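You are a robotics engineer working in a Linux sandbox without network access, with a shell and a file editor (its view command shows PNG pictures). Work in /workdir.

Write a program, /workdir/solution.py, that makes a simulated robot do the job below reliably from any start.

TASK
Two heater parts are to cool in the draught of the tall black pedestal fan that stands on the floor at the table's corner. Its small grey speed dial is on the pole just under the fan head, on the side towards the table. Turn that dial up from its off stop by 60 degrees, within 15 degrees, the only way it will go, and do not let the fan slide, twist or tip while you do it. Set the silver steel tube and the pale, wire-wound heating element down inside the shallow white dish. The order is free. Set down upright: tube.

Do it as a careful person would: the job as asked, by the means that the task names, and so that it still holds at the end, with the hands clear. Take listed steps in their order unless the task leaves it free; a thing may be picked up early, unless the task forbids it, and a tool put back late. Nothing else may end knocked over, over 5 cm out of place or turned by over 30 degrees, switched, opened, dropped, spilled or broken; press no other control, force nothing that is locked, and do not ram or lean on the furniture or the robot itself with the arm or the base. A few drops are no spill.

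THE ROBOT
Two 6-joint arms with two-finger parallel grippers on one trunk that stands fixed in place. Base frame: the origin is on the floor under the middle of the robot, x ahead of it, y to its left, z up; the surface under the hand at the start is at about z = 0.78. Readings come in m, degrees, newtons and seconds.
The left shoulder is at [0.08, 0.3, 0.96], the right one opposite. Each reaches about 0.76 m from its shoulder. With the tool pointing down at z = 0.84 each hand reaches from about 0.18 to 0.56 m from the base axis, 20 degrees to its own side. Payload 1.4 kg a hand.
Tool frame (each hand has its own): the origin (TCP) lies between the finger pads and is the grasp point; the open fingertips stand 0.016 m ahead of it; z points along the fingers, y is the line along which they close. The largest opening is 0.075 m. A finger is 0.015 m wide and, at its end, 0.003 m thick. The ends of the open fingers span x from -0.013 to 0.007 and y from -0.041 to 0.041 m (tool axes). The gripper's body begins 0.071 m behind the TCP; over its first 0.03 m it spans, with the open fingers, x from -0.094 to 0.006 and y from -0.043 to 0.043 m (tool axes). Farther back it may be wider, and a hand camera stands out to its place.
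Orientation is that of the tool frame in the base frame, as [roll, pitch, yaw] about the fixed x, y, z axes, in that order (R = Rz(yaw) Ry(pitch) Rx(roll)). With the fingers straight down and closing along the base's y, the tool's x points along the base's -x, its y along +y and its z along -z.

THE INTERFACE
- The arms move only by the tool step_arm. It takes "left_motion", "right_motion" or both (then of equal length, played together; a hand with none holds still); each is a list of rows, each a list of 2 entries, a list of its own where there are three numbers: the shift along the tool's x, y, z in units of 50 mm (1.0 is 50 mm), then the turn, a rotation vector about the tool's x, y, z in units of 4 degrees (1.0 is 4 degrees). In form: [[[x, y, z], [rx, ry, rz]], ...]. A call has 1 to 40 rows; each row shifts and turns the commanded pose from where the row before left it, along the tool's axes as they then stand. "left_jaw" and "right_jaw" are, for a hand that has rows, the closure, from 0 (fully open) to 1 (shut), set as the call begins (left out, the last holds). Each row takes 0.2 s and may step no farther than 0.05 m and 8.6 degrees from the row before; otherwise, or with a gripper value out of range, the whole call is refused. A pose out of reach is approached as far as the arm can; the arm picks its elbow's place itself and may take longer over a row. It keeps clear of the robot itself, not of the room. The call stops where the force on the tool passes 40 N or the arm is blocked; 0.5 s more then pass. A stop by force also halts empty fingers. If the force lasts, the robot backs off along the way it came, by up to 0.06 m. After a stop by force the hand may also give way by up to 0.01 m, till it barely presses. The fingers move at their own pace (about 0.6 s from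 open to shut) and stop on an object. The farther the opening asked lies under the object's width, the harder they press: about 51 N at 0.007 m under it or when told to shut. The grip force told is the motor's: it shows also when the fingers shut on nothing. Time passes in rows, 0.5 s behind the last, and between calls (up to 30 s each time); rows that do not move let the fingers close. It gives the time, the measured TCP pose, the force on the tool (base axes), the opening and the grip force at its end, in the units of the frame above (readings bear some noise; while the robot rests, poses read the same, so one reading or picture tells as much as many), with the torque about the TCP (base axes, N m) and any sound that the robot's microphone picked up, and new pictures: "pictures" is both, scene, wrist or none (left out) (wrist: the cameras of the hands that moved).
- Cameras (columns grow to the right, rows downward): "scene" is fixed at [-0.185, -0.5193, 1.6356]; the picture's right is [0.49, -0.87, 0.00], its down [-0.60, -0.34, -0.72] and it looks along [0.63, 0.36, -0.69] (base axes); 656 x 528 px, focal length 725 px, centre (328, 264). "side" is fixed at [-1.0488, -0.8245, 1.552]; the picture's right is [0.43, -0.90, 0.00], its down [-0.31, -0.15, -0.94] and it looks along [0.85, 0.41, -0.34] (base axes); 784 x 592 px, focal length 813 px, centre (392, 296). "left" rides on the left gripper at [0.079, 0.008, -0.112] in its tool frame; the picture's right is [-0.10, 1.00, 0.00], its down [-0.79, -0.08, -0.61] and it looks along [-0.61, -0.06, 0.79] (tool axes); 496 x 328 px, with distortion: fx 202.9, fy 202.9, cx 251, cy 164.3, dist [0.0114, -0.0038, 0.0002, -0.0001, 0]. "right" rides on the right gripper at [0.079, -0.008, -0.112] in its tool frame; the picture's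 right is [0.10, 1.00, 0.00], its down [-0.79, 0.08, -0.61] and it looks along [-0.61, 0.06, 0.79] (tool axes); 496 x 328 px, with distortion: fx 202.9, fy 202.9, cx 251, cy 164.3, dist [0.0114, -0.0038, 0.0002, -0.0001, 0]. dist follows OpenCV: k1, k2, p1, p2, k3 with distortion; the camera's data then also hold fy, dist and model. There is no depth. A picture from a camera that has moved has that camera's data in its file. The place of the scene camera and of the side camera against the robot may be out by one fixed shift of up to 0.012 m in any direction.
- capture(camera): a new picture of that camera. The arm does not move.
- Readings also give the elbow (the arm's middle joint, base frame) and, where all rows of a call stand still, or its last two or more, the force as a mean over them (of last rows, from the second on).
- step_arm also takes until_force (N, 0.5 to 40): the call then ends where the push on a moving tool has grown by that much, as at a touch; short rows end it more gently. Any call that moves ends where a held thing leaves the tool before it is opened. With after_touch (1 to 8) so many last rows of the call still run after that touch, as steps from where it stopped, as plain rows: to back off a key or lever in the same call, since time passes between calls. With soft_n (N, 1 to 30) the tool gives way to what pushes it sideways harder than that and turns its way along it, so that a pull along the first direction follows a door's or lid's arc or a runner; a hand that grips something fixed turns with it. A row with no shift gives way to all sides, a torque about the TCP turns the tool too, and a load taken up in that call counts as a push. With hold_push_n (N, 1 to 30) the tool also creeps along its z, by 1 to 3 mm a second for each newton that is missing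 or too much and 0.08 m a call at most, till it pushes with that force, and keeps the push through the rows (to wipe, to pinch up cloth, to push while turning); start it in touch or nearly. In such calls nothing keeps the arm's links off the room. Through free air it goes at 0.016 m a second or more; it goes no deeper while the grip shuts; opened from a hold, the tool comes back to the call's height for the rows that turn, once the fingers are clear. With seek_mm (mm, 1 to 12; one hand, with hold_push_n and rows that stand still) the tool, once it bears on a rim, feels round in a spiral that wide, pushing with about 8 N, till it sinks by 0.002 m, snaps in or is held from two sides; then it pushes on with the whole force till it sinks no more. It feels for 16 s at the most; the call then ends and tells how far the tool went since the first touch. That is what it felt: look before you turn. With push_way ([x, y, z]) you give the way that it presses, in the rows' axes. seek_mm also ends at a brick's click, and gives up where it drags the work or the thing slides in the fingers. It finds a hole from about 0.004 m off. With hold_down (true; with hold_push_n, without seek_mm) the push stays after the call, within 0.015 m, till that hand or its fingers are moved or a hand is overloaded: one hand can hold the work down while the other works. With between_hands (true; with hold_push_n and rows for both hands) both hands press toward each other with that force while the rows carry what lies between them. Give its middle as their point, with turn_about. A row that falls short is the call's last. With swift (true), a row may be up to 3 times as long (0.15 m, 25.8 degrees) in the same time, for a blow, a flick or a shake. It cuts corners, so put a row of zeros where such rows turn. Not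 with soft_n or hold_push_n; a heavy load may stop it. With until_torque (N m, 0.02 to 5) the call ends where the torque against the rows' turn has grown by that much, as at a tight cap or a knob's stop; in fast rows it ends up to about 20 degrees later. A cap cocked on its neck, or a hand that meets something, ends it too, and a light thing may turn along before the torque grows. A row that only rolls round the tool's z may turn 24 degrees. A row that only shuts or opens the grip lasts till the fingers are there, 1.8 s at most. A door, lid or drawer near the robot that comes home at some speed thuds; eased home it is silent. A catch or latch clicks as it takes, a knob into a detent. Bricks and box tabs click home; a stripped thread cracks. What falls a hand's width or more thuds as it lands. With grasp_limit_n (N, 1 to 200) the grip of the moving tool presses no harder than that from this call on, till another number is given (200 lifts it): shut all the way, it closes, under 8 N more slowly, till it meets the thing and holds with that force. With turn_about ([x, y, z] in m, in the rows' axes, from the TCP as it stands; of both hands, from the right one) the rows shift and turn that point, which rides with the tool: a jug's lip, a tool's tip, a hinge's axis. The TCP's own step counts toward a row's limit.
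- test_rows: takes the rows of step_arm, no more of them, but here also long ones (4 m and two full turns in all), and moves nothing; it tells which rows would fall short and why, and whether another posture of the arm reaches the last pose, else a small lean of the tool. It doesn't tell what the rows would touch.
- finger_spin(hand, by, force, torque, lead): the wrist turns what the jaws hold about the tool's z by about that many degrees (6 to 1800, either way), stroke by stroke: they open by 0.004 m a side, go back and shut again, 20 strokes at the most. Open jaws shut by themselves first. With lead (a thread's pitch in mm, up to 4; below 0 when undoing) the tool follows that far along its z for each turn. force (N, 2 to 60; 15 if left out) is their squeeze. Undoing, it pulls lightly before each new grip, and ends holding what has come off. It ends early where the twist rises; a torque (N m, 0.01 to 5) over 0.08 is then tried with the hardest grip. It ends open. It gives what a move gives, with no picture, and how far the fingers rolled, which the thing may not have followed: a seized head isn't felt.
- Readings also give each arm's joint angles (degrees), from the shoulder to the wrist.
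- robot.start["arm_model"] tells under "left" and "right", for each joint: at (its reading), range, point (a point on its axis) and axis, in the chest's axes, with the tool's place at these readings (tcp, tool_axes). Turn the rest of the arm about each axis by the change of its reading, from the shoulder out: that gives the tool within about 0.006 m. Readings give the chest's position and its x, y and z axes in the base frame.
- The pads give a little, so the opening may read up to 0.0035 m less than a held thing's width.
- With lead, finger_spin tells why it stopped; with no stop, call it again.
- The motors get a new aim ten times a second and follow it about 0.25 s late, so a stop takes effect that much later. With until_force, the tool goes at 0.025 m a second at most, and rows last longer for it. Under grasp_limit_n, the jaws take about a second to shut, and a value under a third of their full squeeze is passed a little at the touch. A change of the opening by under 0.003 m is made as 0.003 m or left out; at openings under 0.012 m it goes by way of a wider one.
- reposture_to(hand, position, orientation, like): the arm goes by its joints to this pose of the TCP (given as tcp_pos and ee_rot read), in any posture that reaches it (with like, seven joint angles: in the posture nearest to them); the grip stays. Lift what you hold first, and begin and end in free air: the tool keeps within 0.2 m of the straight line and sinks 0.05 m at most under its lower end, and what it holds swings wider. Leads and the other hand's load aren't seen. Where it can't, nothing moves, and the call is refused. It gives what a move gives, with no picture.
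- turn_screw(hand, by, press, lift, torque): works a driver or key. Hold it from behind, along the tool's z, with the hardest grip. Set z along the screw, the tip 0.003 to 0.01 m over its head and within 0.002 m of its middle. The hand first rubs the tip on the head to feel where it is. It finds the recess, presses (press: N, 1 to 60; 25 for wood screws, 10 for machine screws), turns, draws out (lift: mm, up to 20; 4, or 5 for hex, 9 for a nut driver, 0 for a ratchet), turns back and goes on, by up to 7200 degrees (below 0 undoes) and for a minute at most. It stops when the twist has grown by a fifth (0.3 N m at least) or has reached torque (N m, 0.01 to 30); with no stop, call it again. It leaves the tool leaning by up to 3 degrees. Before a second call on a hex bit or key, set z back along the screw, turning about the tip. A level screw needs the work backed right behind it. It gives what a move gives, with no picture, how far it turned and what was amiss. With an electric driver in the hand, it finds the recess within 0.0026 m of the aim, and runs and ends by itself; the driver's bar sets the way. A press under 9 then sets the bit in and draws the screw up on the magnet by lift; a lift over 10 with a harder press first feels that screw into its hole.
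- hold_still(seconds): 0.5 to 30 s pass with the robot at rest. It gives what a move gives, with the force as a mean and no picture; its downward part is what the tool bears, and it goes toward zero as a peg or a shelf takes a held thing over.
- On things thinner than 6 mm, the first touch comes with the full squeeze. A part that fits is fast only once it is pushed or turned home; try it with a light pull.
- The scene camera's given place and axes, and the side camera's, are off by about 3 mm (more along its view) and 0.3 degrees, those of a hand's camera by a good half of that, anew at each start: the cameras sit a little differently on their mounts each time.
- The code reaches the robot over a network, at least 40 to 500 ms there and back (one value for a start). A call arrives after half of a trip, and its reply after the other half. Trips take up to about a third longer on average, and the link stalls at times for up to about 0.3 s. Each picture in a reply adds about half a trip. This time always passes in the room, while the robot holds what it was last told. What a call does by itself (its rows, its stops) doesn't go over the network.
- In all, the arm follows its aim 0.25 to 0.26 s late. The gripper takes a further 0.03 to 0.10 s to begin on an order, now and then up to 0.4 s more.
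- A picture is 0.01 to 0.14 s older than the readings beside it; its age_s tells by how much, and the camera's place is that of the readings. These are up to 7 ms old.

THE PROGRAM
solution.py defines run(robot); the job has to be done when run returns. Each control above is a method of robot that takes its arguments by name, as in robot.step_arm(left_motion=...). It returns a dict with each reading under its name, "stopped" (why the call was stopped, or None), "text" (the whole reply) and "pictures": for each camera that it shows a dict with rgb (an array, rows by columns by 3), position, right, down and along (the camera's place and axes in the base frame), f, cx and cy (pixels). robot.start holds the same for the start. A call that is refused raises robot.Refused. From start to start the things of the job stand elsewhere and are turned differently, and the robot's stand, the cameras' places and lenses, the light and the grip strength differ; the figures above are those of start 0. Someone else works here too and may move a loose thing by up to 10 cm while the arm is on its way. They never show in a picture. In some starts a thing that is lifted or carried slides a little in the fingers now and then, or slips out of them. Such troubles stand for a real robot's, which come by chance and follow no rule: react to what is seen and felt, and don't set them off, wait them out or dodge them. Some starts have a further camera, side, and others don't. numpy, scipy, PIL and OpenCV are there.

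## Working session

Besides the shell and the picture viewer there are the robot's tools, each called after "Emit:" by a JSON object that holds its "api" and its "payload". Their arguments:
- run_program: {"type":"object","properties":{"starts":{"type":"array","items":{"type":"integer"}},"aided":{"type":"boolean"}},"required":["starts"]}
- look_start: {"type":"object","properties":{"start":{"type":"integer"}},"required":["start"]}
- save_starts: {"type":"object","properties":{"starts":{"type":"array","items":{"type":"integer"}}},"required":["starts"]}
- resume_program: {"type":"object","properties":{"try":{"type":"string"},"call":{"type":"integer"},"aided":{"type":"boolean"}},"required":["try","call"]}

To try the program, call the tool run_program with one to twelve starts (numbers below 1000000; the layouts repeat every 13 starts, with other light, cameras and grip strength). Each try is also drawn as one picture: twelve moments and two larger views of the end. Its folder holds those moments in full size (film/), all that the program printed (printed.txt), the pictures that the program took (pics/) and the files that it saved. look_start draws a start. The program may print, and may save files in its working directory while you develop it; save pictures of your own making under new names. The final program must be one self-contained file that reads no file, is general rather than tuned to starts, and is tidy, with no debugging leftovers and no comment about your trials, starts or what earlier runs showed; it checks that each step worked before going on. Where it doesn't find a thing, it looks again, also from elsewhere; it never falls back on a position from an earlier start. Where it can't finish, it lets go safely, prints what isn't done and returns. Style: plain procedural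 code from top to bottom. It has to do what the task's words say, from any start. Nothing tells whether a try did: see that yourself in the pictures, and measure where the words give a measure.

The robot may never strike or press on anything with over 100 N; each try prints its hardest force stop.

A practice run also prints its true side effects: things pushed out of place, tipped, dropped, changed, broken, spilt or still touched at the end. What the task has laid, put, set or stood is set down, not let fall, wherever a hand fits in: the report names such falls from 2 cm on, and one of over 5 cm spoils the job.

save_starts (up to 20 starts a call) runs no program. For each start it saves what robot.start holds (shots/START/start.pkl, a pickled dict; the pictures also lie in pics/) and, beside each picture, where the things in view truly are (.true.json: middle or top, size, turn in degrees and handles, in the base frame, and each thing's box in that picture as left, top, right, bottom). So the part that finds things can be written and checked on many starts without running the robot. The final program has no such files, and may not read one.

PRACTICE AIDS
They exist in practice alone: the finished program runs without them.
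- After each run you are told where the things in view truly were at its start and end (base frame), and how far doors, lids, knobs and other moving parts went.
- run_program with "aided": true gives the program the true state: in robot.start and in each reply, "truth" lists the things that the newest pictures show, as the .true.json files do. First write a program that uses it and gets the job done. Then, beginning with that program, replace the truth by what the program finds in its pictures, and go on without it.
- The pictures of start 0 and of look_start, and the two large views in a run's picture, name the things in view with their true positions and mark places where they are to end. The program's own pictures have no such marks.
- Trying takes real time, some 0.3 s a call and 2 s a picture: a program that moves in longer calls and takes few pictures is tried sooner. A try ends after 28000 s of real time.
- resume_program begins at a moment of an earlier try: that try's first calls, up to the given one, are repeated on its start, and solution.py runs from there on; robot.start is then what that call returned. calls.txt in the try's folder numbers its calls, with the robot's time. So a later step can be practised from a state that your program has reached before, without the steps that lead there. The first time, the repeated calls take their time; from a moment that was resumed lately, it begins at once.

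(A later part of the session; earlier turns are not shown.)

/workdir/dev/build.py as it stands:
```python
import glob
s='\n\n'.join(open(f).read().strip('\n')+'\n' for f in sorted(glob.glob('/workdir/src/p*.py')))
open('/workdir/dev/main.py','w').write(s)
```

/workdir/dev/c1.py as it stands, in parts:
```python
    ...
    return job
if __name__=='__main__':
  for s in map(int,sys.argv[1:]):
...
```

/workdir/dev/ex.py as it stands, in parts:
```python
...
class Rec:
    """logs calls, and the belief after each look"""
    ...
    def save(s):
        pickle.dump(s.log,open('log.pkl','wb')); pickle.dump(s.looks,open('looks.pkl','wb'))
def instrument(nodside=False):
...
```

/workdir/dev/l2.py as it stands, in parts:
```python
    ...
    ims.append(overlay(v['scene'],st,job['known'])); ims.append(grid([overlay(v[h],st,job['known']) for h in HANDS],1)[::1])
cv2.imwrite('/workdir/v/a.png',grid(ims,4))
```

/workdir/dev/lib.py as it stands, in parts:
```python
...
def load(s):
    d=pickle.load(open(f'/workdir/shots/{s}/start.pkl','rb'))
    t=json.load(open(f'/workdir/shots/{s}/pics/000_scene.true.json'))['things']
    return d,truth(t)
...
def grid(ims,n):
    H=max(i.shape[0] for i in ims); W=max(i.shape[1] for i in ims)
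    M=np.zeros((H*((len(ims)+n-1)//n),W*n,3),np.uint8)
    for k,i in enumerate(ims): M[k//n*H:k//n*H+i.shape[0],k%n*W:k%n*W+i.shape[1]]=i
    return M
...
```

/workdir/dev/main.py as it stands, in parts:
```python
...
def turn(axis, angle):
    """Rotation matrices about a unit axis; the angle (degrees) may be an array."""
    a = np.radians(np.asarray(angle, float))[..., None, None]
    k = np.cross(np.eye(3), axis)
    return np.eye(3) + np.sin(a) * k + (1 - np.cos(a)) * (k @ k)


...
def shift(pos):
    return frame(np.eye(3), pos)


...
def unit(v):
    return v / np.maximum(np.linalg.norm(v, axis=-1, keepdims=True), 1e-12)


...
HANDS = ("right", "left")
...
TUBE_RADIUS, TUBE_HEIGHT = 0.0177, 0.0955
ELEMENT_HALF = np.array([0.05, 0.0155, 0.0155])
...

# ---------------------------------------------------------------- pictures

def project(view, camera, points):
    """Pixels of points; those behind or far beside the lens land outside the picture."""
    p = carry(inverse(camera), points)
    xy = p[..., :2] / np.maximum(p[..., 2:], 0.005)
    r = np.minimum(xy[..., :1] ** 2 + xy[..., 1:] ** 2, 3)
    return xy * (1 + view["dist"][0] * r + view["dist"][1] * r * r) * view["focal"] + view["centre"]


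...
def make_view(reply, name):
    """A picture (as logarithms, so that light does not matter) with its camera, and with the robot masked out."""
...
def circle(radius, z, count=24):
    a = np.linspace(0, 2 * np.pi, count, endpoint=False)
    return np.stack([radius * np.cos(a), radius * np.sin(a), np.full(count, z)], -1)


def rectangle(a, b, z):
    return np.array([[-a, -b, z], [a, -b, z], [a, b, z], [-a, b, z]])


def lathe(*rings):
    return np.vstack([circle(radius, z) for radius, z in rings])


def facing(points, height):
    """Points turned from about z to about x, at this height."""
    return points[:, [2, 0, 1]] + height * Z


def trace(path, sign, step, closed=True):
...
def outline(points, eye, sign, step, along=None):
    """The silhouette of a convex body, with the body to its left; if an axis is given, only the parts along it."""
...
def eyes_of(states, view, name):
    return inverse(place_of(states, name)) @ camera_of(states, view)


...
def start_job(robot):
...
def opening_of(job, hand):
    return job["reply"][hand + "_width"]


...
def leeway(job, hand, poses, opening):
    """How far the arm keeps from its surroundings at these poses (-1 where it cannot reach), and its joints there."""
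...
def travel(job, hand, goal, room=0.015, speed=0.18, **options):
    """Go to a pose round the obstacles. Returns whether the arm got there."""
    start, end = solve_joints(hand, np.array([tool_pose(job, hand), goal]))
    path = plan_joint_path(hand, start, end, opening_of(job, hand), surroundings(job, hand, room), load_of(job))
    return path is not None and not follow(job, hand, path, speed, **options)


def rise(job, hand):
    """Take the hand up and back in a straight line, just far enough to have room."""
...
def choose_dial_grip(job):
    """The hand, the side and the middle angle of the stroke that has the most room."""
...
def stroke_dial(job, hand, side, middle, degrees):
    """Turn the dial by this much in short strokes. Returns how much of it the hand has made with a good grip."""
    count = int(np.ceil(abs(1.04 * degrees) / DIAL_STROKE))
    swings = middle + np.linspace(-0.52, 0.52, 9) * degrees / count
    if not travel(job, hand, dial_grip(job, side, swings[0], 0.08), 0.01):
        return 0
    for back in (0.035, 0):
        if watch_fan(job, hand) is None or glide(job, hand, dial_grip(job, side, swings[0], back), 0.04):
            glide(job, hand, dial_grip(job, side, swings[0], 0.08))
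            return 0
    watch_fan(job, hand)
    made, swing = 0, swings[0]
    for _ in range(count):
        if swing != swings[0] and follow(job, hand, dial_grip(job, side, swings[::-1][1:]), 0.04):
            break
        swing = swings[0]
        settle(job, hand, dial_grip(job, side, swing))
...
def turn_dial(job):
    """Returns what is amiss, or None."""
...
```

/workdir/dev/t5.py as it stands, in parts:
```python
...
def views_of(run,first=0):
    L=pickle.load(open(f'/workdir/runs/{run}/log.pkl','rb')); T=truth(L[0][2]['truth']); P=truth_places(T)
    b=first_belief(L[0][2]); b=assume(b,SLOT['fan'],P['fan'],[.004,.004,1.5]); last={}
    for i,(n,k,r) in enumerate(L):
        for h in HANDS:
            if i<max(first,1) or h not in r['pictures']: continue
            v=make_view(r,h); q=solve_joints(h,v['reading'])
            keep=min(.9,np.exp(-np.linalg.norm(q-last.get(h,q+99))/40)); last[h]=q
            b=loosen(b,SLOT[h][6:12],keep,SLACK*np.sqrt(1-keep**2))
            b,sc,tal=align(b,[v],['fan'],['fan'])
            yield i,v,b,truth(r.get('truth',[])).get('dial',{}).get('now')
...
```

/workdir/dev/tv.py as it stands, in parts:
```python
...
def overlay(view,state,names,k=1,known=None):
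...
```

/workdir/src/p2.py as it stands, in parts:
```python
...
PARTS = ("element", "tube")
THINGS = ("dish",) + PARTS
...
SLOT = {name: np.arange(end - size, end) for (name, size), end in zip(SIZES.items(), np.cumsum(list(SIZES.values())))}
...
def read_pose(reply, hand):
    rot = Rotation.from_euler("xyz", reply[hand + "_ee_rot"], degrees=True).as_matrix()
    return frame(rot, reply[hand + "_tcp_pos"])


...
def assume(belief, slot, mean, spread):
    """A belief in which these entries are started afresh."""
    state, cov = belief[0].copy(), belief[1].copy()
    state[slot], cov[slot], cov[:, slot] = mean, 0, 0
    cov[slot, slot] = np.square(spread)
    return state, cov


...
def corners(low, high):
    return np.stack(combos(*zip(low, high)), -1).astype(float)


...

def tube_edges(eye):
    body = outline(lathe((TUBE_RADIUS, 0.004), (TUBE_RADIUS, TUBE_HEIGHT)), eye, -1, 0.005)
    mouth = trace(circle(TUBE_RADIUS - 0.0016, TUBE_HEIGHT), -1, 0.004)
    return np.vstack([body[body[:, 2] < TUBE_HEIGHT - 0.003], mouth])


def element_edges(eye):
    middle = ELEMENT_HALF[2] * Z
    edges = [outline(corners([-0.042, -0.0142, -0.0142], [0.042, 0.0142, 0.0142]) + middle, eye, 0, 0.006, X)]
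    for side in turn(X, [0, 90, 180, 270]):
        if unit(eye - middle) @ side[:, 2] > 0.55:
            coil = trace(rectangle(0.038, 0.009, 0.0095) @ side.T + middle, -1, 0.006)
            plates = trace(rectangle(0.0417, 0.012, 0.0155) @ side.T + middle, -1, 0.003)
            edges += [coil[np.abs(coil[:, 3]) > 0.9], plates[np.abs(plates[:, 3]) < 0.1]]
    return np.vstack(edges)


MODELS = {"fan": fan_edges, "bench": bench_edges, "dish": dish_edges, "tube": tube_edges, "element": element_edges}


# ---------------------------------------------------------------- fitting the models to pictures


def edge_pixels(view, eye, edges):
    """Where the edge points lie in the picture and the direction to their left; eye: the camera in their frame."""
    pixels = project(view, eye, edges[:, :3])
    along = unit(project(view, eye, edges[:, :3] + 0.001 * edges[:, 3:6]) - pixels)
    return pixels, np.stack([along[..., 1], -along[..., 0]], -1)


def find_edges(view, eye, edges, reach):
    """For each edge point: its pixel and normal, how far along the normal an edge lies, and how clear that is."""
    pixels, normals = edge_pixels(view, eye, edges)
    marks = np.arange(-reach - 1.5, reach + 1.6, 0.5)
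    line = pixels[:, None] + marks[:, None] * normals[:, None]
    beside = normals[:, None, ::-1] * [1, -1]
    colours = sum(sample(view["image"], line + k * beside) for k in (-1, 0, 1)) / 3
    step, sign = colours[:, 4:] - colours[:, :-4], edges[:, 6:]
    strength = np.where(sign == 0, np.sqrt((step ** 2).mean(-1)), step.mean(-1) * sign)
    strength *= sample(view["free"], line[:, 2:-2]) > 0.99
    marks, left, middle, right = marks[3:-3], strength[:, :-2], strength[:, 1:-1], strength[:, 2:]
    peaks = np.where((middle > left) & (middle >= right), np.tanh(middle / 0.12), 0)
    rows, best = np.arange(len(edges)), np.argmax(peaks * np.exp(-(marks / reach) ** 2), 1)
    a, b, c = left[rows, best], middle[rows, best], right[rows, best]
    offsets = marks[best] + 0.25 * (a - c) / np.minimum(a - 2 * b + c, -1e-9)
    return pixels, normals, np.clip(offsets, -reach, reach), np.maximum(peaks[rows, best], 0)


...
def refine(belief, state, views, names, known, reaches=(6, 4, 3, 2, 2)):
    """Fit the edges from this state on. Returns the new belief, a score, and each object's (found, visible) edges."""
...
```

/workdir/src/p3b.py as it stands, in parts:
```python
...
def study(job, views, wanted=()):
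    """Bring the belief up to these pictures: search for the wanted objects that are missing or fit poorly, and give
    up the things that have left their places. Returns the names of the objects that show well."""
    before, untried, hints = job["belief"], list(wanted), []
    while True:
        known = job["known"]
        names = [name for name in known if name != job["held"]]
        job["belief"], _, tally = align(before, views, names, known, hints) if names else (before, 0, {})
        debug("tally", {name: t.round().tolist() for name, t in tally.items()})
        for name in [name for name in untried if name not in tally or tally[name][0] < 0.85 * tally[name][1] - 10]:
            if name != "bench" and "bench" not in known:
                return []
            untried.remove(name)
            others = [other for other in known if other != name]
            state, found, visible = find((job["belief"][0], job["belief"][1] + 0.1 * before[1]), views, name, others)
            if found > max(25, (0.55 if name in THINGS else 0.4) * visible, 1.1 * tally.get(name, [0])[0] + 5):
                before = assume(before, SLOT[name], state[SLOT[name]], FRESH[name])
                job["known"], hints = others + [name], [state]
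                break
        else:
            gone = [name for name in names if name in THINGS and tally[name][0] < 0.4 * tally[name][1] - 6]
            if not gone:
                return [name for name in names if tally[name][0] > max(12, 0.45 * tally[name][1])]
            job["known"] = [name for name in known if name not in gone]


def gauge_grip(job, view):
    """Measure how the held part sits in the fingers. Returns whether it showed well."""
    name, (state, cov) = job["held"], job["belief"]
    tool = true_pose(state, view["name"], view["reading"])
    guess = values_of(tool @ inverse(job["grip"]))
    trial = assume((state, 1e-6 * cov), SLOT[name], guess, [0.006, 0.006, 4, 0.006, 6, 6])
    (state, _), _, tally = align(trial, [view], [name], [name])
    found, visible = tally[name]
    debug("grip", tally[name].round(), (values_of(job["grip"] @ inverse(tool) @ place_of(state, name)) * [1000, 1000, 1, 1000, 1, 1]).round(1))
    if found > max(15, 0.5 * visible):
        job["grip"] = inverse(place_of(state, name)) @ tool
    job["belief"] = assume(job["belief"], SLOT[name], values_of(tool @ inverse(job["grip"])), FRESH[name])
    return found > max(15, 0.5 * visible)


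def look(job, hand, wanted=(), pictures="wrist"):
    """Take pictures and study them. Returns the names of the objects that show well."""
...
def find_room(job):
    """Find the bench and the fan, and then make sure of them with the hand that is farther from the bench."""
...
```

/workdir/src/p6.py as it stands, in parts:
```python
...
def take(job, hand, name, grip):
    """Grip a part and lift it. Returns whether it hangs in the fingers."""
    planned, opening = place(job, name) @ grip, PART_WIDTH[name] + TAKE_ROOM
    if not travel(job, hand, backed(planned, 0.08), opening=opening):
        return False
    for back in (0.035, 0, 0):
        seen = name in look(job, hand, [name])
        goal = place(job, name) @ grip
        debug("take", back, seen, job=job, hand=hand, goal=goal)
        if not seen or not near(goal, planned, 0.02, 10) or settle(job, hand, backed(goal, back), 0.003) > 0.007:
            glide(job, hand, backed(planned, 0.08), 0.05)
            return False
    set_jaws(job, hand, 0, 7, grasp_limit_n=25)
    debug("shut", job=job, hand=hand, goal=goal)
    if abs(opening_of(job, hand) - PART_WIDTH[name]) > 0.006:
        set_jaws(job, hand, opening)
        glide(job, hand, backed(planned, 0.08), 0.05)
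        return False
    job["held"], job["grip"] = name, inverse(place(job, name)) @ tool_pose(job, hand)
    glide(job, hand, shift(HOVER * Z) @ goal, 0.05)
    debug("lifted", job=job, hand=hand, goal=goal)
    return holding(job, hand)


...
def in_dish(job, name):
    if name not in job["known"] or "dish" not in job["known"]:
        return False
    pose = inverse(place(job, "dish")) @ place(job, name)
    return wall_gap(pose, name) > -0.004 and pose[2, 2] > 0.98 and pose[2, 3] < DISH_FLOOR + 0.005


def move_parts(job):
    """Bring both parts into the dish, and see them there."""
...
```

View /workdir/runs/009_start9/film.png

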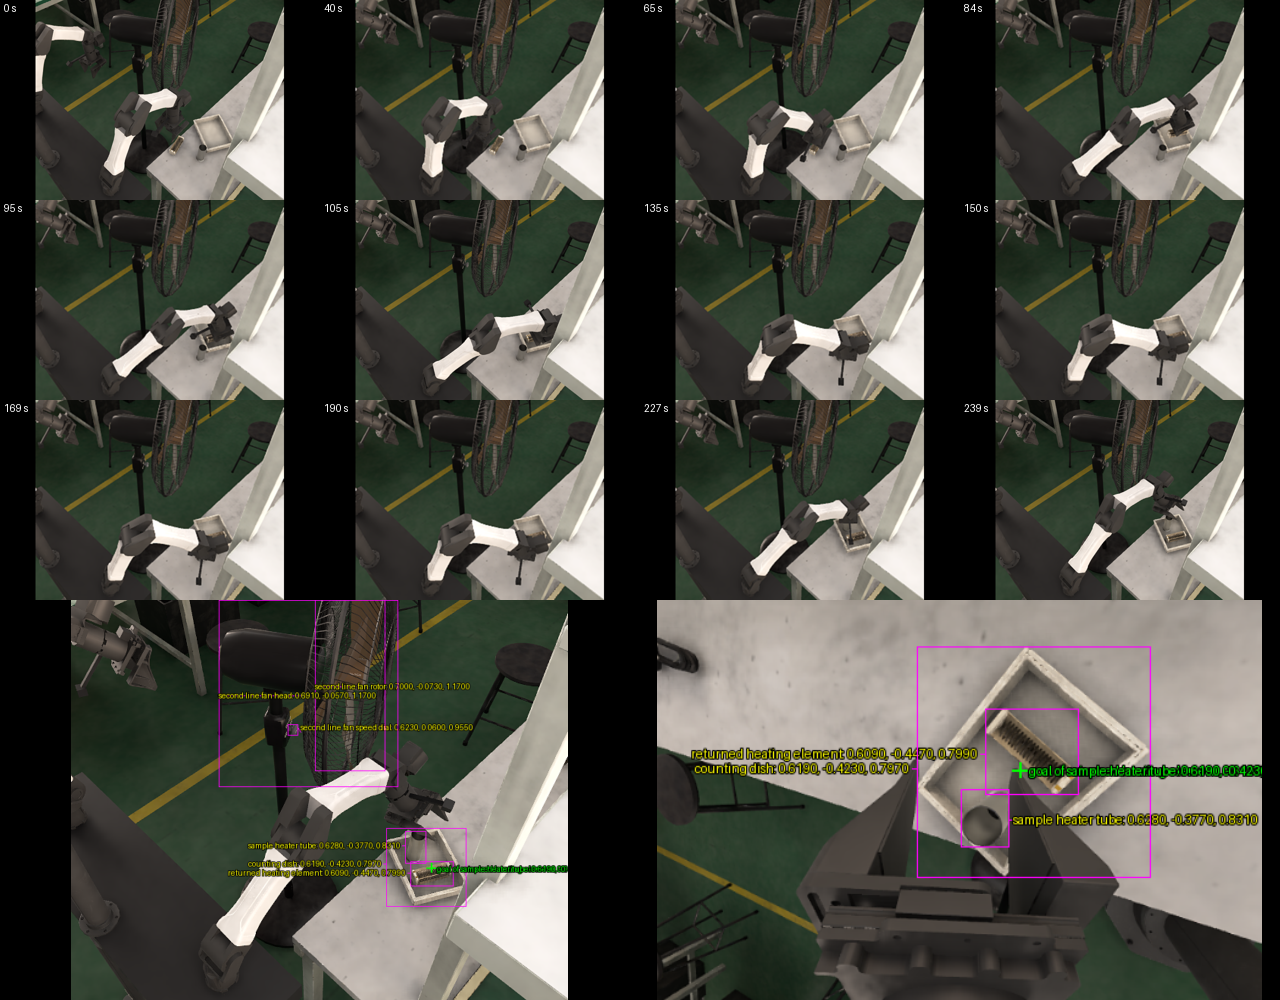

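```bash
cd /workdir/dev; cat > show.py <<'E'
from tv import *
def loadrun(run):
    return pickle.load(open(f'/workdir/runs/{run}/log.pkl','rb')),pickle.load(open(f'/workdir/runs/{run}/looks.pkl','rb'))
if __name__=='__main__':
    L,K=loadrun(sys.argv[1]); ims=[]
    for a in sys.argv[2:]:
        i,_,cam=a.partition(':'); k=K[int(i)]; r=L[k['call']][2]
        cam=cam or [h for h in HANDS if h in r['pictures']][0]
        im=overlay(make_view(r,cam),k['state'],k['known'],k=1.0 if cam not in HANDS else 1.2); cv2.putText(im,a,(5,20),0,.6,(0,255,255)); ims.append(im)
    cv2.imwrite('/workdir/v/a.png',grid(ims,min(3,len(ims))))
E
python show.py 009_start9 4 5 7 10 11 12 20 22 23
```

```text
(no output)
```

View /workdir/v/a.png

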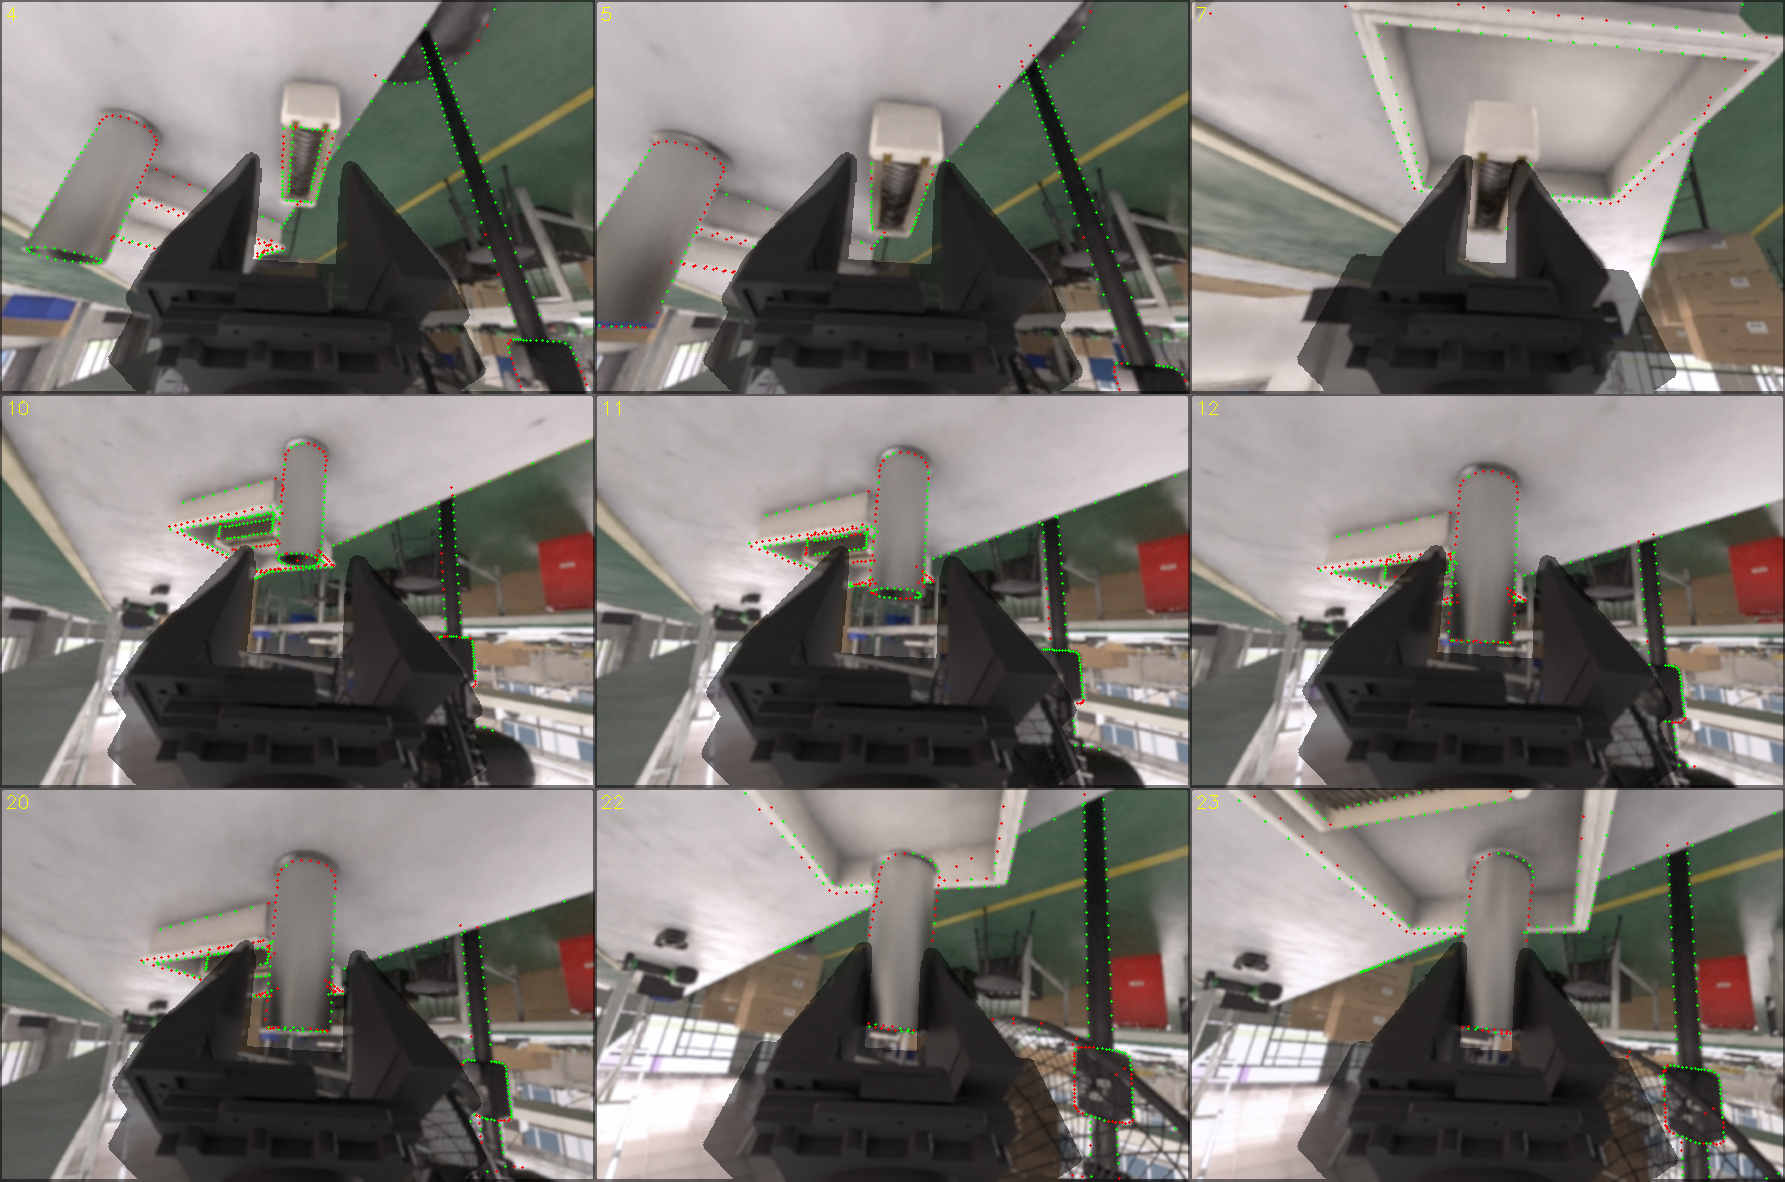

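```bash
cd /workdir/dev; cat > z1.py <<'E'
from show import *
L,K=loadrun('009_start9'); ims=[]
for i,name,box in ((12,'tube',(190,40,310,220)),(22,'tube',(190,35,310,215)),(5,'element',(195,70,315,210)),(7,'element',(195,70,315,210))):
    k=K[i]; r=L[k['call']][2]; v=make_view(r,'right'); z=4
    im=r['pictures']['right']['rgb'][box[1]:box[3],box[0]:box[2],::-1].astype(np.float32)
    g=im.mean(-1,keepdims=True); im=np.clip((g+2*(im-g)-60)*1.7,0,255).astype(np.uint8)
    im=cv2.resize(im,None,fx=z,fy=z,interpolation=cv2.INTER_CUBIC)
    eye=eyes_of(k['state'],v,name)
    if name=='tube': P=np.vstack([outline(lathe((.0177,.003),(.0177,.0955)),eye[:3,3],0,.004)[:,:3],circle(.0192,0,40)])
    else: P=np.vstack([trace(facing(rectangle(.0155,.0155,x),.0155),0,.004)[:,:3] for x in(-.05,-.043,.043,.05)])
    for p in project(v,eye,P): cv2.circle(im,((p-box[:2]+.5)*z-.5).round().astype(int).tolist(),1,(0,0,255),-1)
    ims.append(im)
cv2.imwrite('/workdir/v/a.png',grid(ims,4))
E
python z1.py
```

```text
(no output)
```

View /workdir/v/a.png

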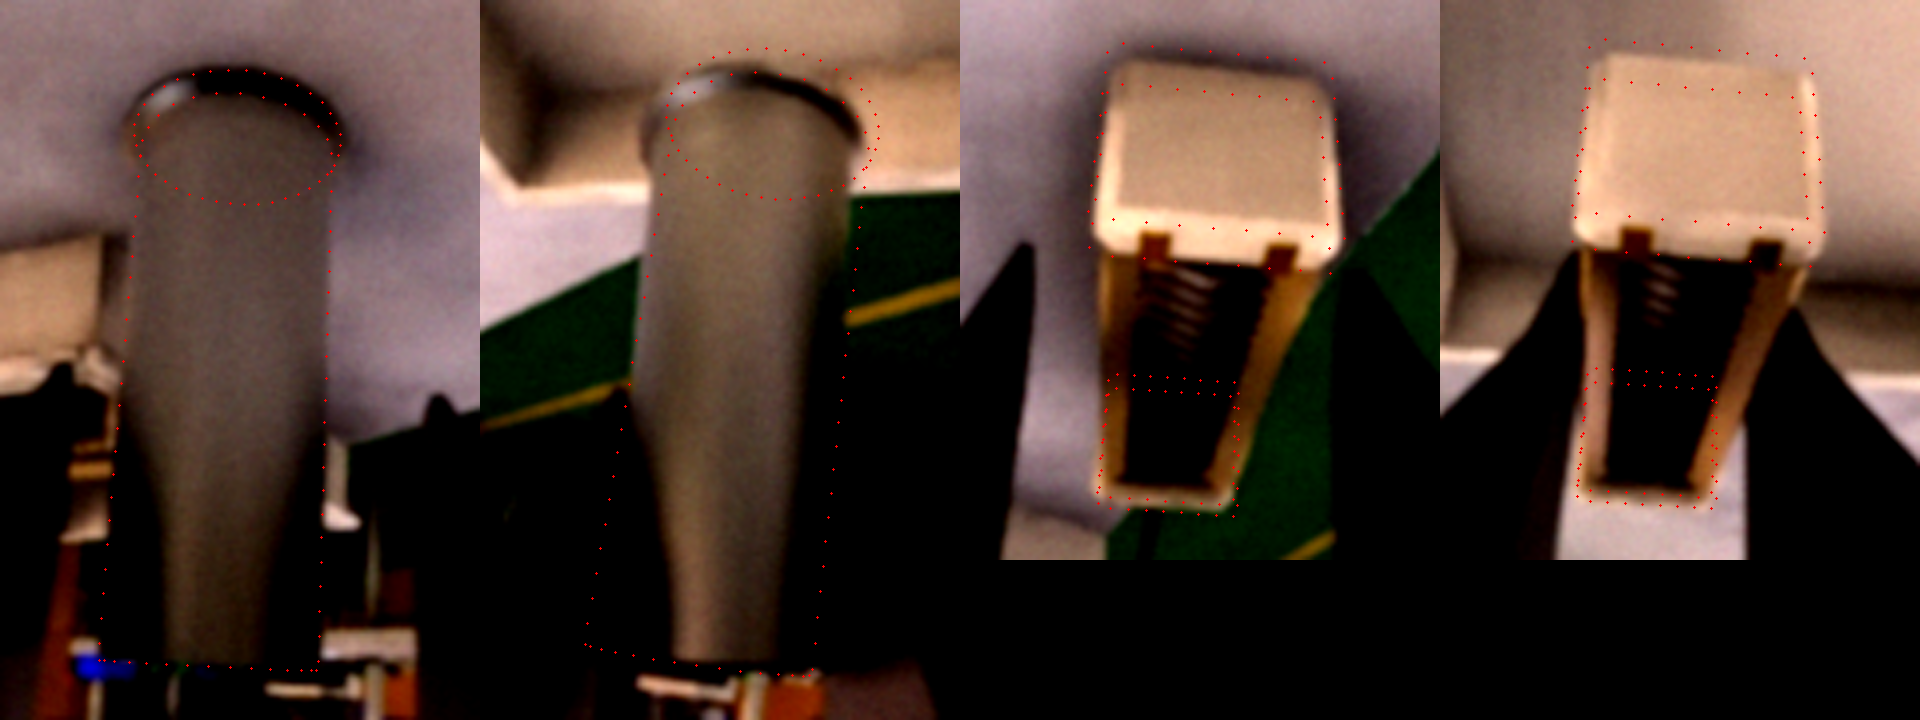

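```bash
cd /workdir; python - <<'E'
p=open('src/p2.py').read()
a=p.index('def tube_edges'); b=p.index('MODELS =')
p=p[:a]+'''def tube_edges(eye):
    sign = 0 if np.linalg.norm(eye) < 0.25 else -1
    body = outline(lathe((TUBE_RADIUS, 0.004), (TUBE_RADIUS, TUBE_HEIGHT)), eye, sign, 0.005)
    if eye[2] < TUBE_HEIGHT + 0.02:
        edges = [body]
    else:
        edges = [body[body[:, 2] < TUBE_HEIGHT - 0.003], trace(circle(TUBE_RADIUS - 0.0016, TUBE_HEIGHT), -1, 0.004)]
    return np.vstack(edges + [outline(lathe((0.0195, 0.0005), (0.0195, 0.003)), eye, 0, 0.005)] * (sign == 0))


def element_edges(eye):
    middle = ELEMENT_HALF[2] * Z
    edges = [outline(corners([-0.042, -0.0142, -0.0142], [0.042, 0.0142, 0.0142]) + middle, eye, 0, 0.006, X)]
    for side in turn(X, [0, 90, 180, 270]):
        if unit((eye - middle) * [0.35, 1, 1]) @ side[:, 2] > 0.55:
            coil = trace(rectangle(0.038, 0.009, 0.0095) @ side.T + middle, -1, 0.006)
            plates = trace(rectangle(0.0417, 0.012, 0.0155) @ side.T + middle, -1, 0.003)
            edges += [coil[np.abs(coil[:, 3]) > 0.9], plates[np.abs(plates[:, 3]) < 0.1]]
    if np.linalg.norm(eye) < 0.25:
        whole = outline(corners([-0.0497, -0.0149, -0.0149], [0.0497, 0.0149, 0.0149]) + middle, eye, 0, 0.004)
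        edges.append(whole[np.abs(whole[:, 0]) > 0.043])
    return np.vstack(edges)


'''+p[b:]
p=p.replace('''    strength = np.where(sign == 0, np.sqrt((step ** 2).mean(-1)), step.mean(-1) * sign)
''','''    strength = np.where(sign == 0, np.hypot(step.mean(-1), TINT * step.std(-1)), step.mean(-1) * sign)
''')
p=p.replace("np.tanh(middle / 0.12)","np.tanh(middle / CONTRAST)")
p=p.replace("def edge_pixels(","TINT, CONTRAST = 1, 0.12\n\n\ndef edge_pixels(")
open('src/p2.py','w').write(p)
E
cd dev; python build.py; cat > z2.py <<'E'
from show import *
L,K=loadrun('009_start9'); rng=np.random.default_rng(0)
V=[]
for i in (2,3,4,5,7,8,9,10,11,12,13,17,20,21,22,23):
    k=K[i]; V.append((i,k,make_view(L[k['call']][2],'right')))
for main.TINT,main.CONTRAST in((1,.12),(2.5,.12),(4,.12),(1,.08),(2.5,.08)):
    out={n:[] for n in THINGS}
    for i,k,v in V:
        for n in THINGS:
            if n not in k['known']: continue
            def fit(d):
                b=(k['state'],1e-6*k['before']['belief'][1]); b=assume(b,SLOT[n],k['state'][SLOT[n]]+d,[.004,.004,2,.002,1,1] if n!=k['held'] else [.005,.005,4,.005,4,4])
                return refine(b,b[0],[v],[n],k['known'])[2][n]
            t=fit(np.zeros(6))
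            if t[1]<25: continue
            f=[fit(np.r_[.03*np.cos(a),.03*np.sin(a),30,0,0,0]) for a in(0.5,2,3.5,5)]
            out[n].append((t[0]/t[1],max(x[0]/max(x[1],25) for x in f)))
    print(main.TINT,main.CONTRAST)
    for n in THINGS: print('  ',n[:2],' '.join('%d/%d'%(a*100,b*100) for a,b in out[n]))
E
python z2.py
```

```text
1 0.12
   di 79/14 41/17 41/19 29/17 63/13 60/12 85/11 49/18 44/22 43/22 85/11 79/9 44/22 56/17 64/14 69/14
   el 67/21 66/20 70/26 62/29 70/24 62/20 75/37 45/33 65/24 72/18 76/31 58/24 73/34 61/24
   tu 66/16 70/11 53/23 62/18 64/19 60/27 62/31 74/21 61/30 46/33 51/35 45/42
2.5 0.12
   di 79/14 41/17 41/19 29/17 63/13 60/12 85/11 49/18 44/22 43/22 85/11 79/9 44/22 56/17 64/14 69/14
   el 70/22 69/21 70/28 63/26 69/26 65/19 77/38 46/32 66/24 73/19 79/32 61/25 81/34 63/24
   tu 66/16 71/11 54/22 62/18 65/19 61/28 63/34 74/21 62/31 47/36 52/36 47/42
4 0.12
   di 79/14 41/17 41/19 29/17 63/13 60/12 85/11 49/18 44/22 43/22 85/11 79/9 44/22 56/17 64/14 69/14
   el 70/22 70/23 70/27 62/24 70/26 70/18 86/37 47/34 65/25 75/19 81/31 66/24 84/33 64/17
   tu 66/16 71/13 54/24 62/18 66/19 62/29 63/35 74/21 61/33 45/36 52/36 47/44
1 0.08
   di 86/16 46/19 45/24 37/21 70/16 64/13 90/15 51/21 47/25 45/25 90/15 84/13 45/25 61/20 70/17 73/18
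   el 72/25 70/24 73/29 67/29 67/32 66/23 77/38 47/40 67/29 75/23 78/37 65/26 78/36 64/27
   tu 69/20 74/16 57/25 66/21 71/20 66/33 67/32 77/24 66/33 51/38 55/41 54/44
2.5 0.08
   di 86/16 46/19 45/24 37/21 70/16 64/13 90/15 51/21 47/25 45/25 90/15 84/13 45/25 61/20 70/17 73/18
   el 74/25 72/24 73/30 68/27 59/31 69/23 79/39 47/40 67/29 75/23 80/38 66/24 85/36 65/28
   tu 69/20 75/17 60/26 66/21 72/20 67/34 68/35 77/24 67/34 51/40 55/38 56/46
```

```bash
cd /workdir; python - <<'E'
p=open('src/p2.py').read()
p=p.replace("TINT, CONTRAST = 1, 0.12\n\n\n","").replace("TINT * step.std","2 * step.std").replace("middle / CONTRAST","middle / 0.11")
open('src/p2.py','w').write(p)
p=open('src/p3b.py').read()
p=p.replace("1.1 * tally.get(name, [0])[0] + 5","1.25 * tally.get(name, [0])[0] + 5")
p=p.replace("tally[name][0] < 0.85 * tally[name][1] - 10]","tally[name][0] < 0.7 * tally[name][1] - 5]")
p=p.replace('''            gone = [name for name in names if name in THINGS and tally[name][0] < 0.4 * tally[name][1] - 6]
''','''            gone = [name for name in THINGS if name in wanted and name in names and tally[name][0] < 0.35 * tally[name][1] - 5]
''')
p=p.replace("max(12, 0.45 * tally[name][1])","max(12, 0.38 * tally[name][1])")
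p=p.replace("found > max(15, 0.5 * visible)","found > max(15, 0.45 * visible)")
open('src/p3b.py','w').write(p)
p=open('src/p6.py').read()
p=p.replace('''    for back in (0.035, 0, 0):
        seen = name in look(job, hand, [name])
''','''    for back in (0.035, 0):
        seen = name in look(job, hand, [name])
''')
p+='''

# ---------------------------------------------------------------- the job


def withdraw(job, hand):
    home = shift(0.05 * Z) @ read_pose(job["robot"].start, hand)
    rise(job, hand)
    if leeway(job, hand, home[None], opening_of(job, hand))[0][0] > 0.04:
        travel(job, hand, home)


def do_job(job):
    """Returns a list of what is not done. The dial comes last, so that no hand works near the running fan."""
    if not find_room(job):
        return ["the bench and the fan were not found"]
    move_parts(job)
    hand = choose_dial_grip(job)[1]
    amiss = turn_dial(job)
    withdraw(job, hand)
    move_parts(job)
    return [amiss] * bool(amiss) + [f"the {name} is not in the dish" for name in PARTS if not in_dish(job, name)]
'''
open('src/p6.py','w').write(p)
E
cat > solution.py <<'E'
import sys; sys.path.insert(0,'/workdir/dev')
from ex import *
def run(robot):
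    robot=Rec(robot); instrument(); job=start_job(robot)
    try: print(do_job(job))
    except Exception: traceback.print_exc(file=sys.stdout)
    finally: robot.save()
E
cd dev; python build.py; python -c "import ex"
```

```text
(no output)
```

Emit:
{"api": "run_program", "payload": {"starts": [0,1,5,6], "aided": true}}

```text
start 0: the program ran to its end; ended at 250 s after 78 calls; force stops 0; side effects: none; picture: runs/010_start0/film.png
truly, at the start (base frame, m): second line fan speed dial middle [0.623, 0.11, 0.955], turned to 0.0 degrees (shut 0.0, open 180.0); returned heating element middle [0.329, -0.287, 0.795], turned 2.0 degrees; counting dish top [0.539, -0.433, 0.784], turned 97.0 degrees; sample heater tube middle [0.292, -0.361, 0.827], turned 96.0 degrees; counting dish middle [0.539, -0.433, 0.797], turned 97.0 degrees
truly, at the end (base frame, m): second line fan speed dial middle [0.623, 0.11, 0.955], turned to 60.0 degrees (shut 0.0, open 180.0); returned heating element middle [0.542, -0.45, 0.799], turned -127.0 degrees; counting dish top [0.539, -0.433, 0.784], turned 97.0 degrees; sample heater tube middle [0.508, -0.39, 0.831], turned 52.0 degrees; counting dish middle [0.539, -0.433, 0.797], turned 97.0 degrees; second line fan rotor middle [0.7, -0.024, 1.167], turned to 180070.7 degrees (shut 0.0, open 360.0)
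truly, parts that move: second line fan speed dial turns from 0 (shut) to 180 (open) degrees: 0 at the start, 0 to 62.7 on the way, 60 at the end; second line fan head turns from -12 (shut) to 16 (open) degrees: 0.1 at the start, 0.1 to 0.6 on the way, 0.6 at the end; second line fan rotor turns from 0 (shut) to 360 (open) degrees: -0 at the start, -0 to 180071 on the way, 180071 at the end
[]

start 1: the program ran to its end; ended at 354 s after 102 calls; force stops 0; side effects: none; picture: runs/010_start1/film.png
truly, at the start (base frame, m): second line fan speed dial middle [0.573, 0.01, 0.955], turned to 0.0 degrees (shut 0.0, open 180.0); returned heating element middle [0.319, -0.424, 0.795], turned 7.0 degrees; counting dish top [0.752, -0.483, 0.784], turned 166.0 degrees; sample heater tube middle [0.421, -0.545, 0.827], turned -158.0 degrees; counting dish middle [0.752, -0.483, 0.797], turned 166.0 degrees
truly, at the end (base frame, m): second line fan speed dial middle [0.573, 0.01, 0.955], turned to 60.1 degrees (shut 0.0, open 180.0); returned heating element middle [0.739, -0.454, 0.799], turned -5.0 degrees; counting dish top [0.752, -0.483, 0.784], turned 166.0 degrees; sample heater tube middle [0.741, -0.511, 0.831], turned -95.0 degrees; counting dish middle [0.752, -0.483, 0.797], turned 166.0 degrees; second line fan rotor middle [0.651, -0.124, 1.167], turned to 204944.5 degrees (shut 0.0, open 360.0)
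truly, parts that move: second line fan speed dial turns from 0 (shut) to 180 (open) degrees: 0 at the start, 0 to 63.3 on the way, 60.1 at the end; second line fan rotor turns from 0 (shut) to 360 (open) degrees: -0 at the start, -0 to 204944 on the way, 204944 at the end; second line fan head turns from -12 (shut) to 16 (open) degrees: 0.1 at the start, 0.1 to 0.7 on the way, 0.7 at the end
[]

start 5: the program ran to its end; ended at 156 s after 36 calls; force stops 0; side effects: none; picture: runs/010_start5/film.png
truly, at the start (base frame, m): second line fan speed dial middle [0.773, 0.31, 0.955], turned to 0.0 degrees (shut 0.0, open 180.0); returned heating element middle [0.595, -0.252, 0.795], turned 42.0 degrees; counting dish top [0.755, -0.187, 0.784], turned -105.0 degrees; sample heater tube middle [0.451, -0.307, 0.827], turned -74.0 degrees; counting dish middle [0.755, -0.187, 0.797], turned -105.0 degrees
truly, at the end (base frame, m): second line fan speed dial middle [0.773, 0.31, 0.955], turned to 60.0 degrees (shut 0.0, open 180.0); returned heating element middle [0.595, -0.252, 0.795], turned 42.0 degrees; counting dish top [0.755, -0.187, 0.784], turned -105.0 degrees; sample heater tube middle [0.451, -0.307, 0.827], turned -74.0 degrees; counting dish middle [0.755, -0.187, 0.797], turned -105.0 degrees
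truly, parts that move: second line fan speed dial turns from 0 (shut) to 180 (open) degrees: 0 at the start, 0 to 63 on the way, 60 at the end; second line fan head turns from -12 (shut) to 16 (open) degrees: 0.1 at the start, 0.1 to 0.6 on the way, 0.6 at the end; second line fan rotor turns from 0 (shut) to 360 (open) degrees: -0 at the start, -0 to 145874 on the way, 145874 at the end
['the element is not in the dish', 'the tube is not in the dish']

start 6: the program ran to its end; ended at 304 s after 83 calls; force stops 0; side effects: none; picture: runs/010_start6/film.png
truly, at the start (base frame, m): second line fan speed dial middle [0.624, -0.469, 0.955], turned to 0.0 degrees (shut 0.0, open 180.0); returned heating element middle [0.189, -0.627, 0.795], turned 18.0 degrees; counting dish top [0.339, -0.817, 0.784], turned -134.0 degrees; sample heater tube middle [0.134, -0.554, 0.827], turned -130.0 degrees; counting dish middle [0.339, -0.817, 0.797], turned -134.0 degrees
truly, at the end (base frame, m): second line fan speed dial middle [0.624, -0.469, 0.955], turned to 60.1 degrees (shut 0.0, open 180.0); returned heating element middle [0.354, -0.788, 0.799], turned 137.0 degrees; counting dish top [0.339, -0.817, 0.784], turned -134.0 degrees; sample heater tube middle [0.299, -0.828, 0.831], turned 155.0 degrees; counting dish middle [0.339, -0.817, 0.797], turned -134.0 degrees; second line fan rotor middle [0.584, -0.619, 1.167], turned to 198782.1 degrees (shut 0.0, open 360.0); second line fan head middle [0.589, -0.6, 1.167], turned to 0.8 degrees (shut -12.0, open 16.0)
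truly, parts that move: second line fan speed dial turns from 0 (shut) to 180 (open) degrees: 0 at the start, 0 to 60.7 on the way, 60.1 at the end; second line fan rotor turns from 0 (shut) to 360 (open) degrees: -0 at the start, -0 to 198782 on the way, 198782 at the end; second line fan head turns from -12 (shut) to 16 (open) degrees: 0.1 at the start, 0.1 to 0.8 on the way, 0.8 at the end
[]
```

```bash
cd /workdir/runs; ls -lt --time-style=full-iso 010*/debug.txt 010*/log.pkl; nproc
```

```text
-rw-r--r-- 1 agent agent 22633637 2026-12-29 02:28:25.503779186 +0000 010_start1/log.pkl
-rw-r--r-- 1 agent agent    11350 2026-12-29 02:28:25.475181349 +0000 010_start1/debug.txt
-rw-r--r-- 1 agent agent 21665931 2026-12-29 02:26:52.759783148 +0000 010_start6/log.pkl
-rw-r--r-- 1 agent agent     9632 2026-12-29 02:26:52.743376024 +0000 010_start6/debug.txt
-rw-r--r-- 1 agent agent 19067596 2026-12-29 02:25:36.199786419 +0000 010_start0/log.pkl
-rw-r--r-- 1 agent agent     8888 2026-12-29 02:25:36.187713128 +0000 010_start0/debug.txt
-rw-r--r-- 1 agent agent 11549306 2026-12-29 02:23:09.075792704 +0000 010_start5/log.pkl
-rw-r--r-- 1 agent agent     5400 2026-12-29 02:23:09.067792705 +0000 010_start5/debug.txt
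2
```

```bash
cd /workdir/runs; grep -E "^(LOOK|plan)" 010_start5/debug.txt | cut -c1-150 | head -12; for s in 0 1 6; do echo == $s; grep -E "^(LOOK|take|shut|grip|put|down|open|dropped|lost|spot)" 010_start$s/debug.txt | sed -E 's/ t [0-9.]+//; s/F \[[^]]*\]//; s/None//; s/ +/ /g; s/seen \[[^]]*\]//; s/^(spot [0-9.]{4}).*/\1/' | grep -E "^(grip|down|shut|lost|dropped|spot)|False" | cut -c1-100; done
```

```text
LOOK 0 call 0 t 0.0 seen ['be', 'fa'] 
LOOK 1 call 2 t 13.4 seen ['be', 'fa', 'di', 'tu']  di [2, -3, 0] tu [1, -3, 1]
LOOK 2 call 5 t 47.8 seen ['be', 'fa', 'di', 'el']  di [2, -3, 0] el [2, -3, 1] tu [1, -3, 1]
LOOK 3 call 7 t 53.8 seen ['be', 'fa', 'di']  di [2, -3, 0] el [2, -2, 1] tu [1, -4, 1]
plan [('element', 'dish'), ('tube', 'dish')] 9.41 1.57 [[0.73, 0.67, -0.18, -0.67, 0.31, -0.34], [0.92, 0.33, -0.81, 0.48, 0.49, 0.46]]
plan [('tube', 'dish'), ('element', 'dish')] 9.51 1.55 [[0.93, 0.56, -0.84, 0.6, 0.46, 0.47], [0.71, 0.57, -0.31, -0.7, 0.32, -0.36]]
plan [('element', 'bench'), ('element', 'dish'), ('tube', 'dish')] 3.55 1.18 [[0.59, 0.06, -0.21, -0.99, 0.87, -0.06], [0.74, -0.65, -0.05, -0.44, 0.0
plan [('element', 'bench'), ('tube', 'dish'), ('element', 'dish')] 3.6 1.25 [[0.47, -0.15, 0.1, -0.97, 0.97, -0.04], [0.97, 0.55, -0.82, 0.62, 0.39, 0
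plan [('tube', 'bench'), ('element', 'dish'), ('tube', 'dish')] 9.53 1.6 [[0.57, 0.03, -0.91, -0.88, 0.62, -0.94], [0.72, 0.61, 0.15, -0.7, 0.26, -0.3
plan [('tube', 'bench'), ('tube', 'dish'), ('element', 'dish')] 9.75 1.68 [[0.5, 0.05, -0.84, -0.75, 0.86, 0.67], [0.96, 0.72, -0.46, 0.64, 0.58, 0.02
LOOK 4 call 36 t 155.4 seen ['be', 'fa', 'di', 'el']  di [4, -3, 0] el [3, -2, 1] tu [1, -4, 0]
plan [('element', 'dish'), ('tube', 'dish')] 9.51 1.59 [[0.72, 0.57, 0.37, -0.73, 0.29, -0.36], [0.91, 0.33, -0.88, 0.35, 0.43, 0.5]]
== 0
shut w 0.0305 22.3 off [-1.2 -0.5 -1.4] 0.3
grip [53. 80.] [-0.2 0.3 0.2 -1.5 0.8 0.9]
spot 0.69
grip [52. 81.] [ 1. 0.2 0.5 -1.7 -1. 0.6]
grip [63. 81.] [ 1.1 -1.7 0.1 -0.3 -0.5 -1.6]
down w 0.0305 22.4 off [ 2.1 -0.2 1.2] 0.3
shut w 0.0377 25.6 off [ 0.1 1.6 -0.4] 0.3
grip [38. 49.] [ 1.2 -0.9 -0.6 0. -0.5 -0.8]
spot 0.51
grip [37. 47.] [ 1.1 -0.3 -0. 6.3 2.3 1.6]
grip [43. 65.] [-0. -1.9 -0.1 -2.9 9.8 3.5]
grip [43. 66.] [ 0.6 0.9 -0. -1.6 0.1 0.2]
grip [42. 62.] [-0.6 -0.6 0.1 -1.5 0.6 -0.3]
down w 0.0374 25.3 off [ 2.2 -0.3 8.1] 1.0
down w 0.0374 25.1 off [2.5 0.6 7.4] 1.2
shut w 0.0276 30.0 off [-0.2 1. -0.3] 0.1
shut w 0.0274 30.8 off [ 0.8 -0.7 0.1] 0.5
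shut w 0.0276 31.7 off [-0.5 -0.7 0.1] 0.4
== 1
shut w 0.0304 22.1 off [-0.7 0. -2.2] 0.4
grip [57. 79.] [ 0.6 0.4 0.2 -1.7 -0.8 0.3]
spot 0.69
grip [51. 79.] [-0.3 -0.1 -0.1 -0.4 0.1 -0.3]
grip [56. 79.] [ 0.4 0.3 0.2 0.5 -0.1 0.4]
down w 0.0304 22.1 off [-0.2 -1.9 3. ] 0.3
shut w 0.0304 21.6 off [-1.3 0.6 -0.9] 0.8
grip [21. 27.] [-0.9 0.8 -0.9 0.1 -0.1 -0. ]
spot 0.62
grip [21. 29.] [-0.9 -0.7 -1.1 0.6 0.1 -0. ]
grip [15. 28.] [ 3. 0.1 -0.2 -0.6 -0.8 -0.5]
down w 0.0304 21.3 off [-0.3 -0.1 2.6] 0.4
shut w 0.037 21.2 off [ 0.2 -1.3 -1.8] 0.2
grip [42. 53.] [ 0.8 -0.8 -0.5 -0.2 1.8 -0.2]
spot 0.47
grip [40. 53.] [ 0.2 0.1 0. -0. -0.8 -0.3]
grip [38. 53.] [ 0.8 -0. -0.2 -0. -1.2 0.2]
down w 0.037 21.1 off [0.7 0.8 1.4] 0.5
shut w 0.0273 27.8 off [-0. 0.4 -0.9] 0.4
shut w 0.0273 28.0 off [ 0.1 1.5 -0.7] 0.3
shut w 0.0275 29.5 off [-1.2 -0.1 -0.9] 0.3
== 6
take 0.035 False w 0.056 0.0 off [-36.9 -13.3 65.4] 1.4
shut w 0.0304 21.9 off [-1.8 1.9 -1. ] 0.5
grip [41. 62.] [-3.3 3.6 0.9 4.7 5.6 0.4]
spot 0.77
grip [36. 61.] [-1. 1.5 -3.7 -4.9 -4.1 0.3]
grip [39. 62.] [-0.7 -0.3 -0.1 -0.4 0.3 -0.2]
down w 0.0304 22.3 off [-0.3 -0.1 3.1] 0.2
down w 0.0304 22.2 off [ 1.3 -1.5 1.7] 0.7
shut w 0.0374 25.9 off [ 0.6 2. -3.1] 0.7
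grip [45. 61.] [ 0.4 1.1 -0.7 -0.2 0.4 -0.4]
spot 0.24
grip [46. 61.] [ 0.2 0.3 -0.3 -0.3 0.3 1.8]
grip [47. 61.] [ 0.1 0.2 -0.4 -0.2 0.2 -0.2]
down w 0.0371 25.1 off [ 0.4 -0.4 1.6] 0.2
shut w 0.0269 30.6 off [ 1.9 0.1 -0.1] 0.8
shut w 0.0273 25.6 off [ 1.3 -0.2 0.2] 0.6
shut w 0.0276 26.9 off [-0.3 0.6 0.2] 0.2
```

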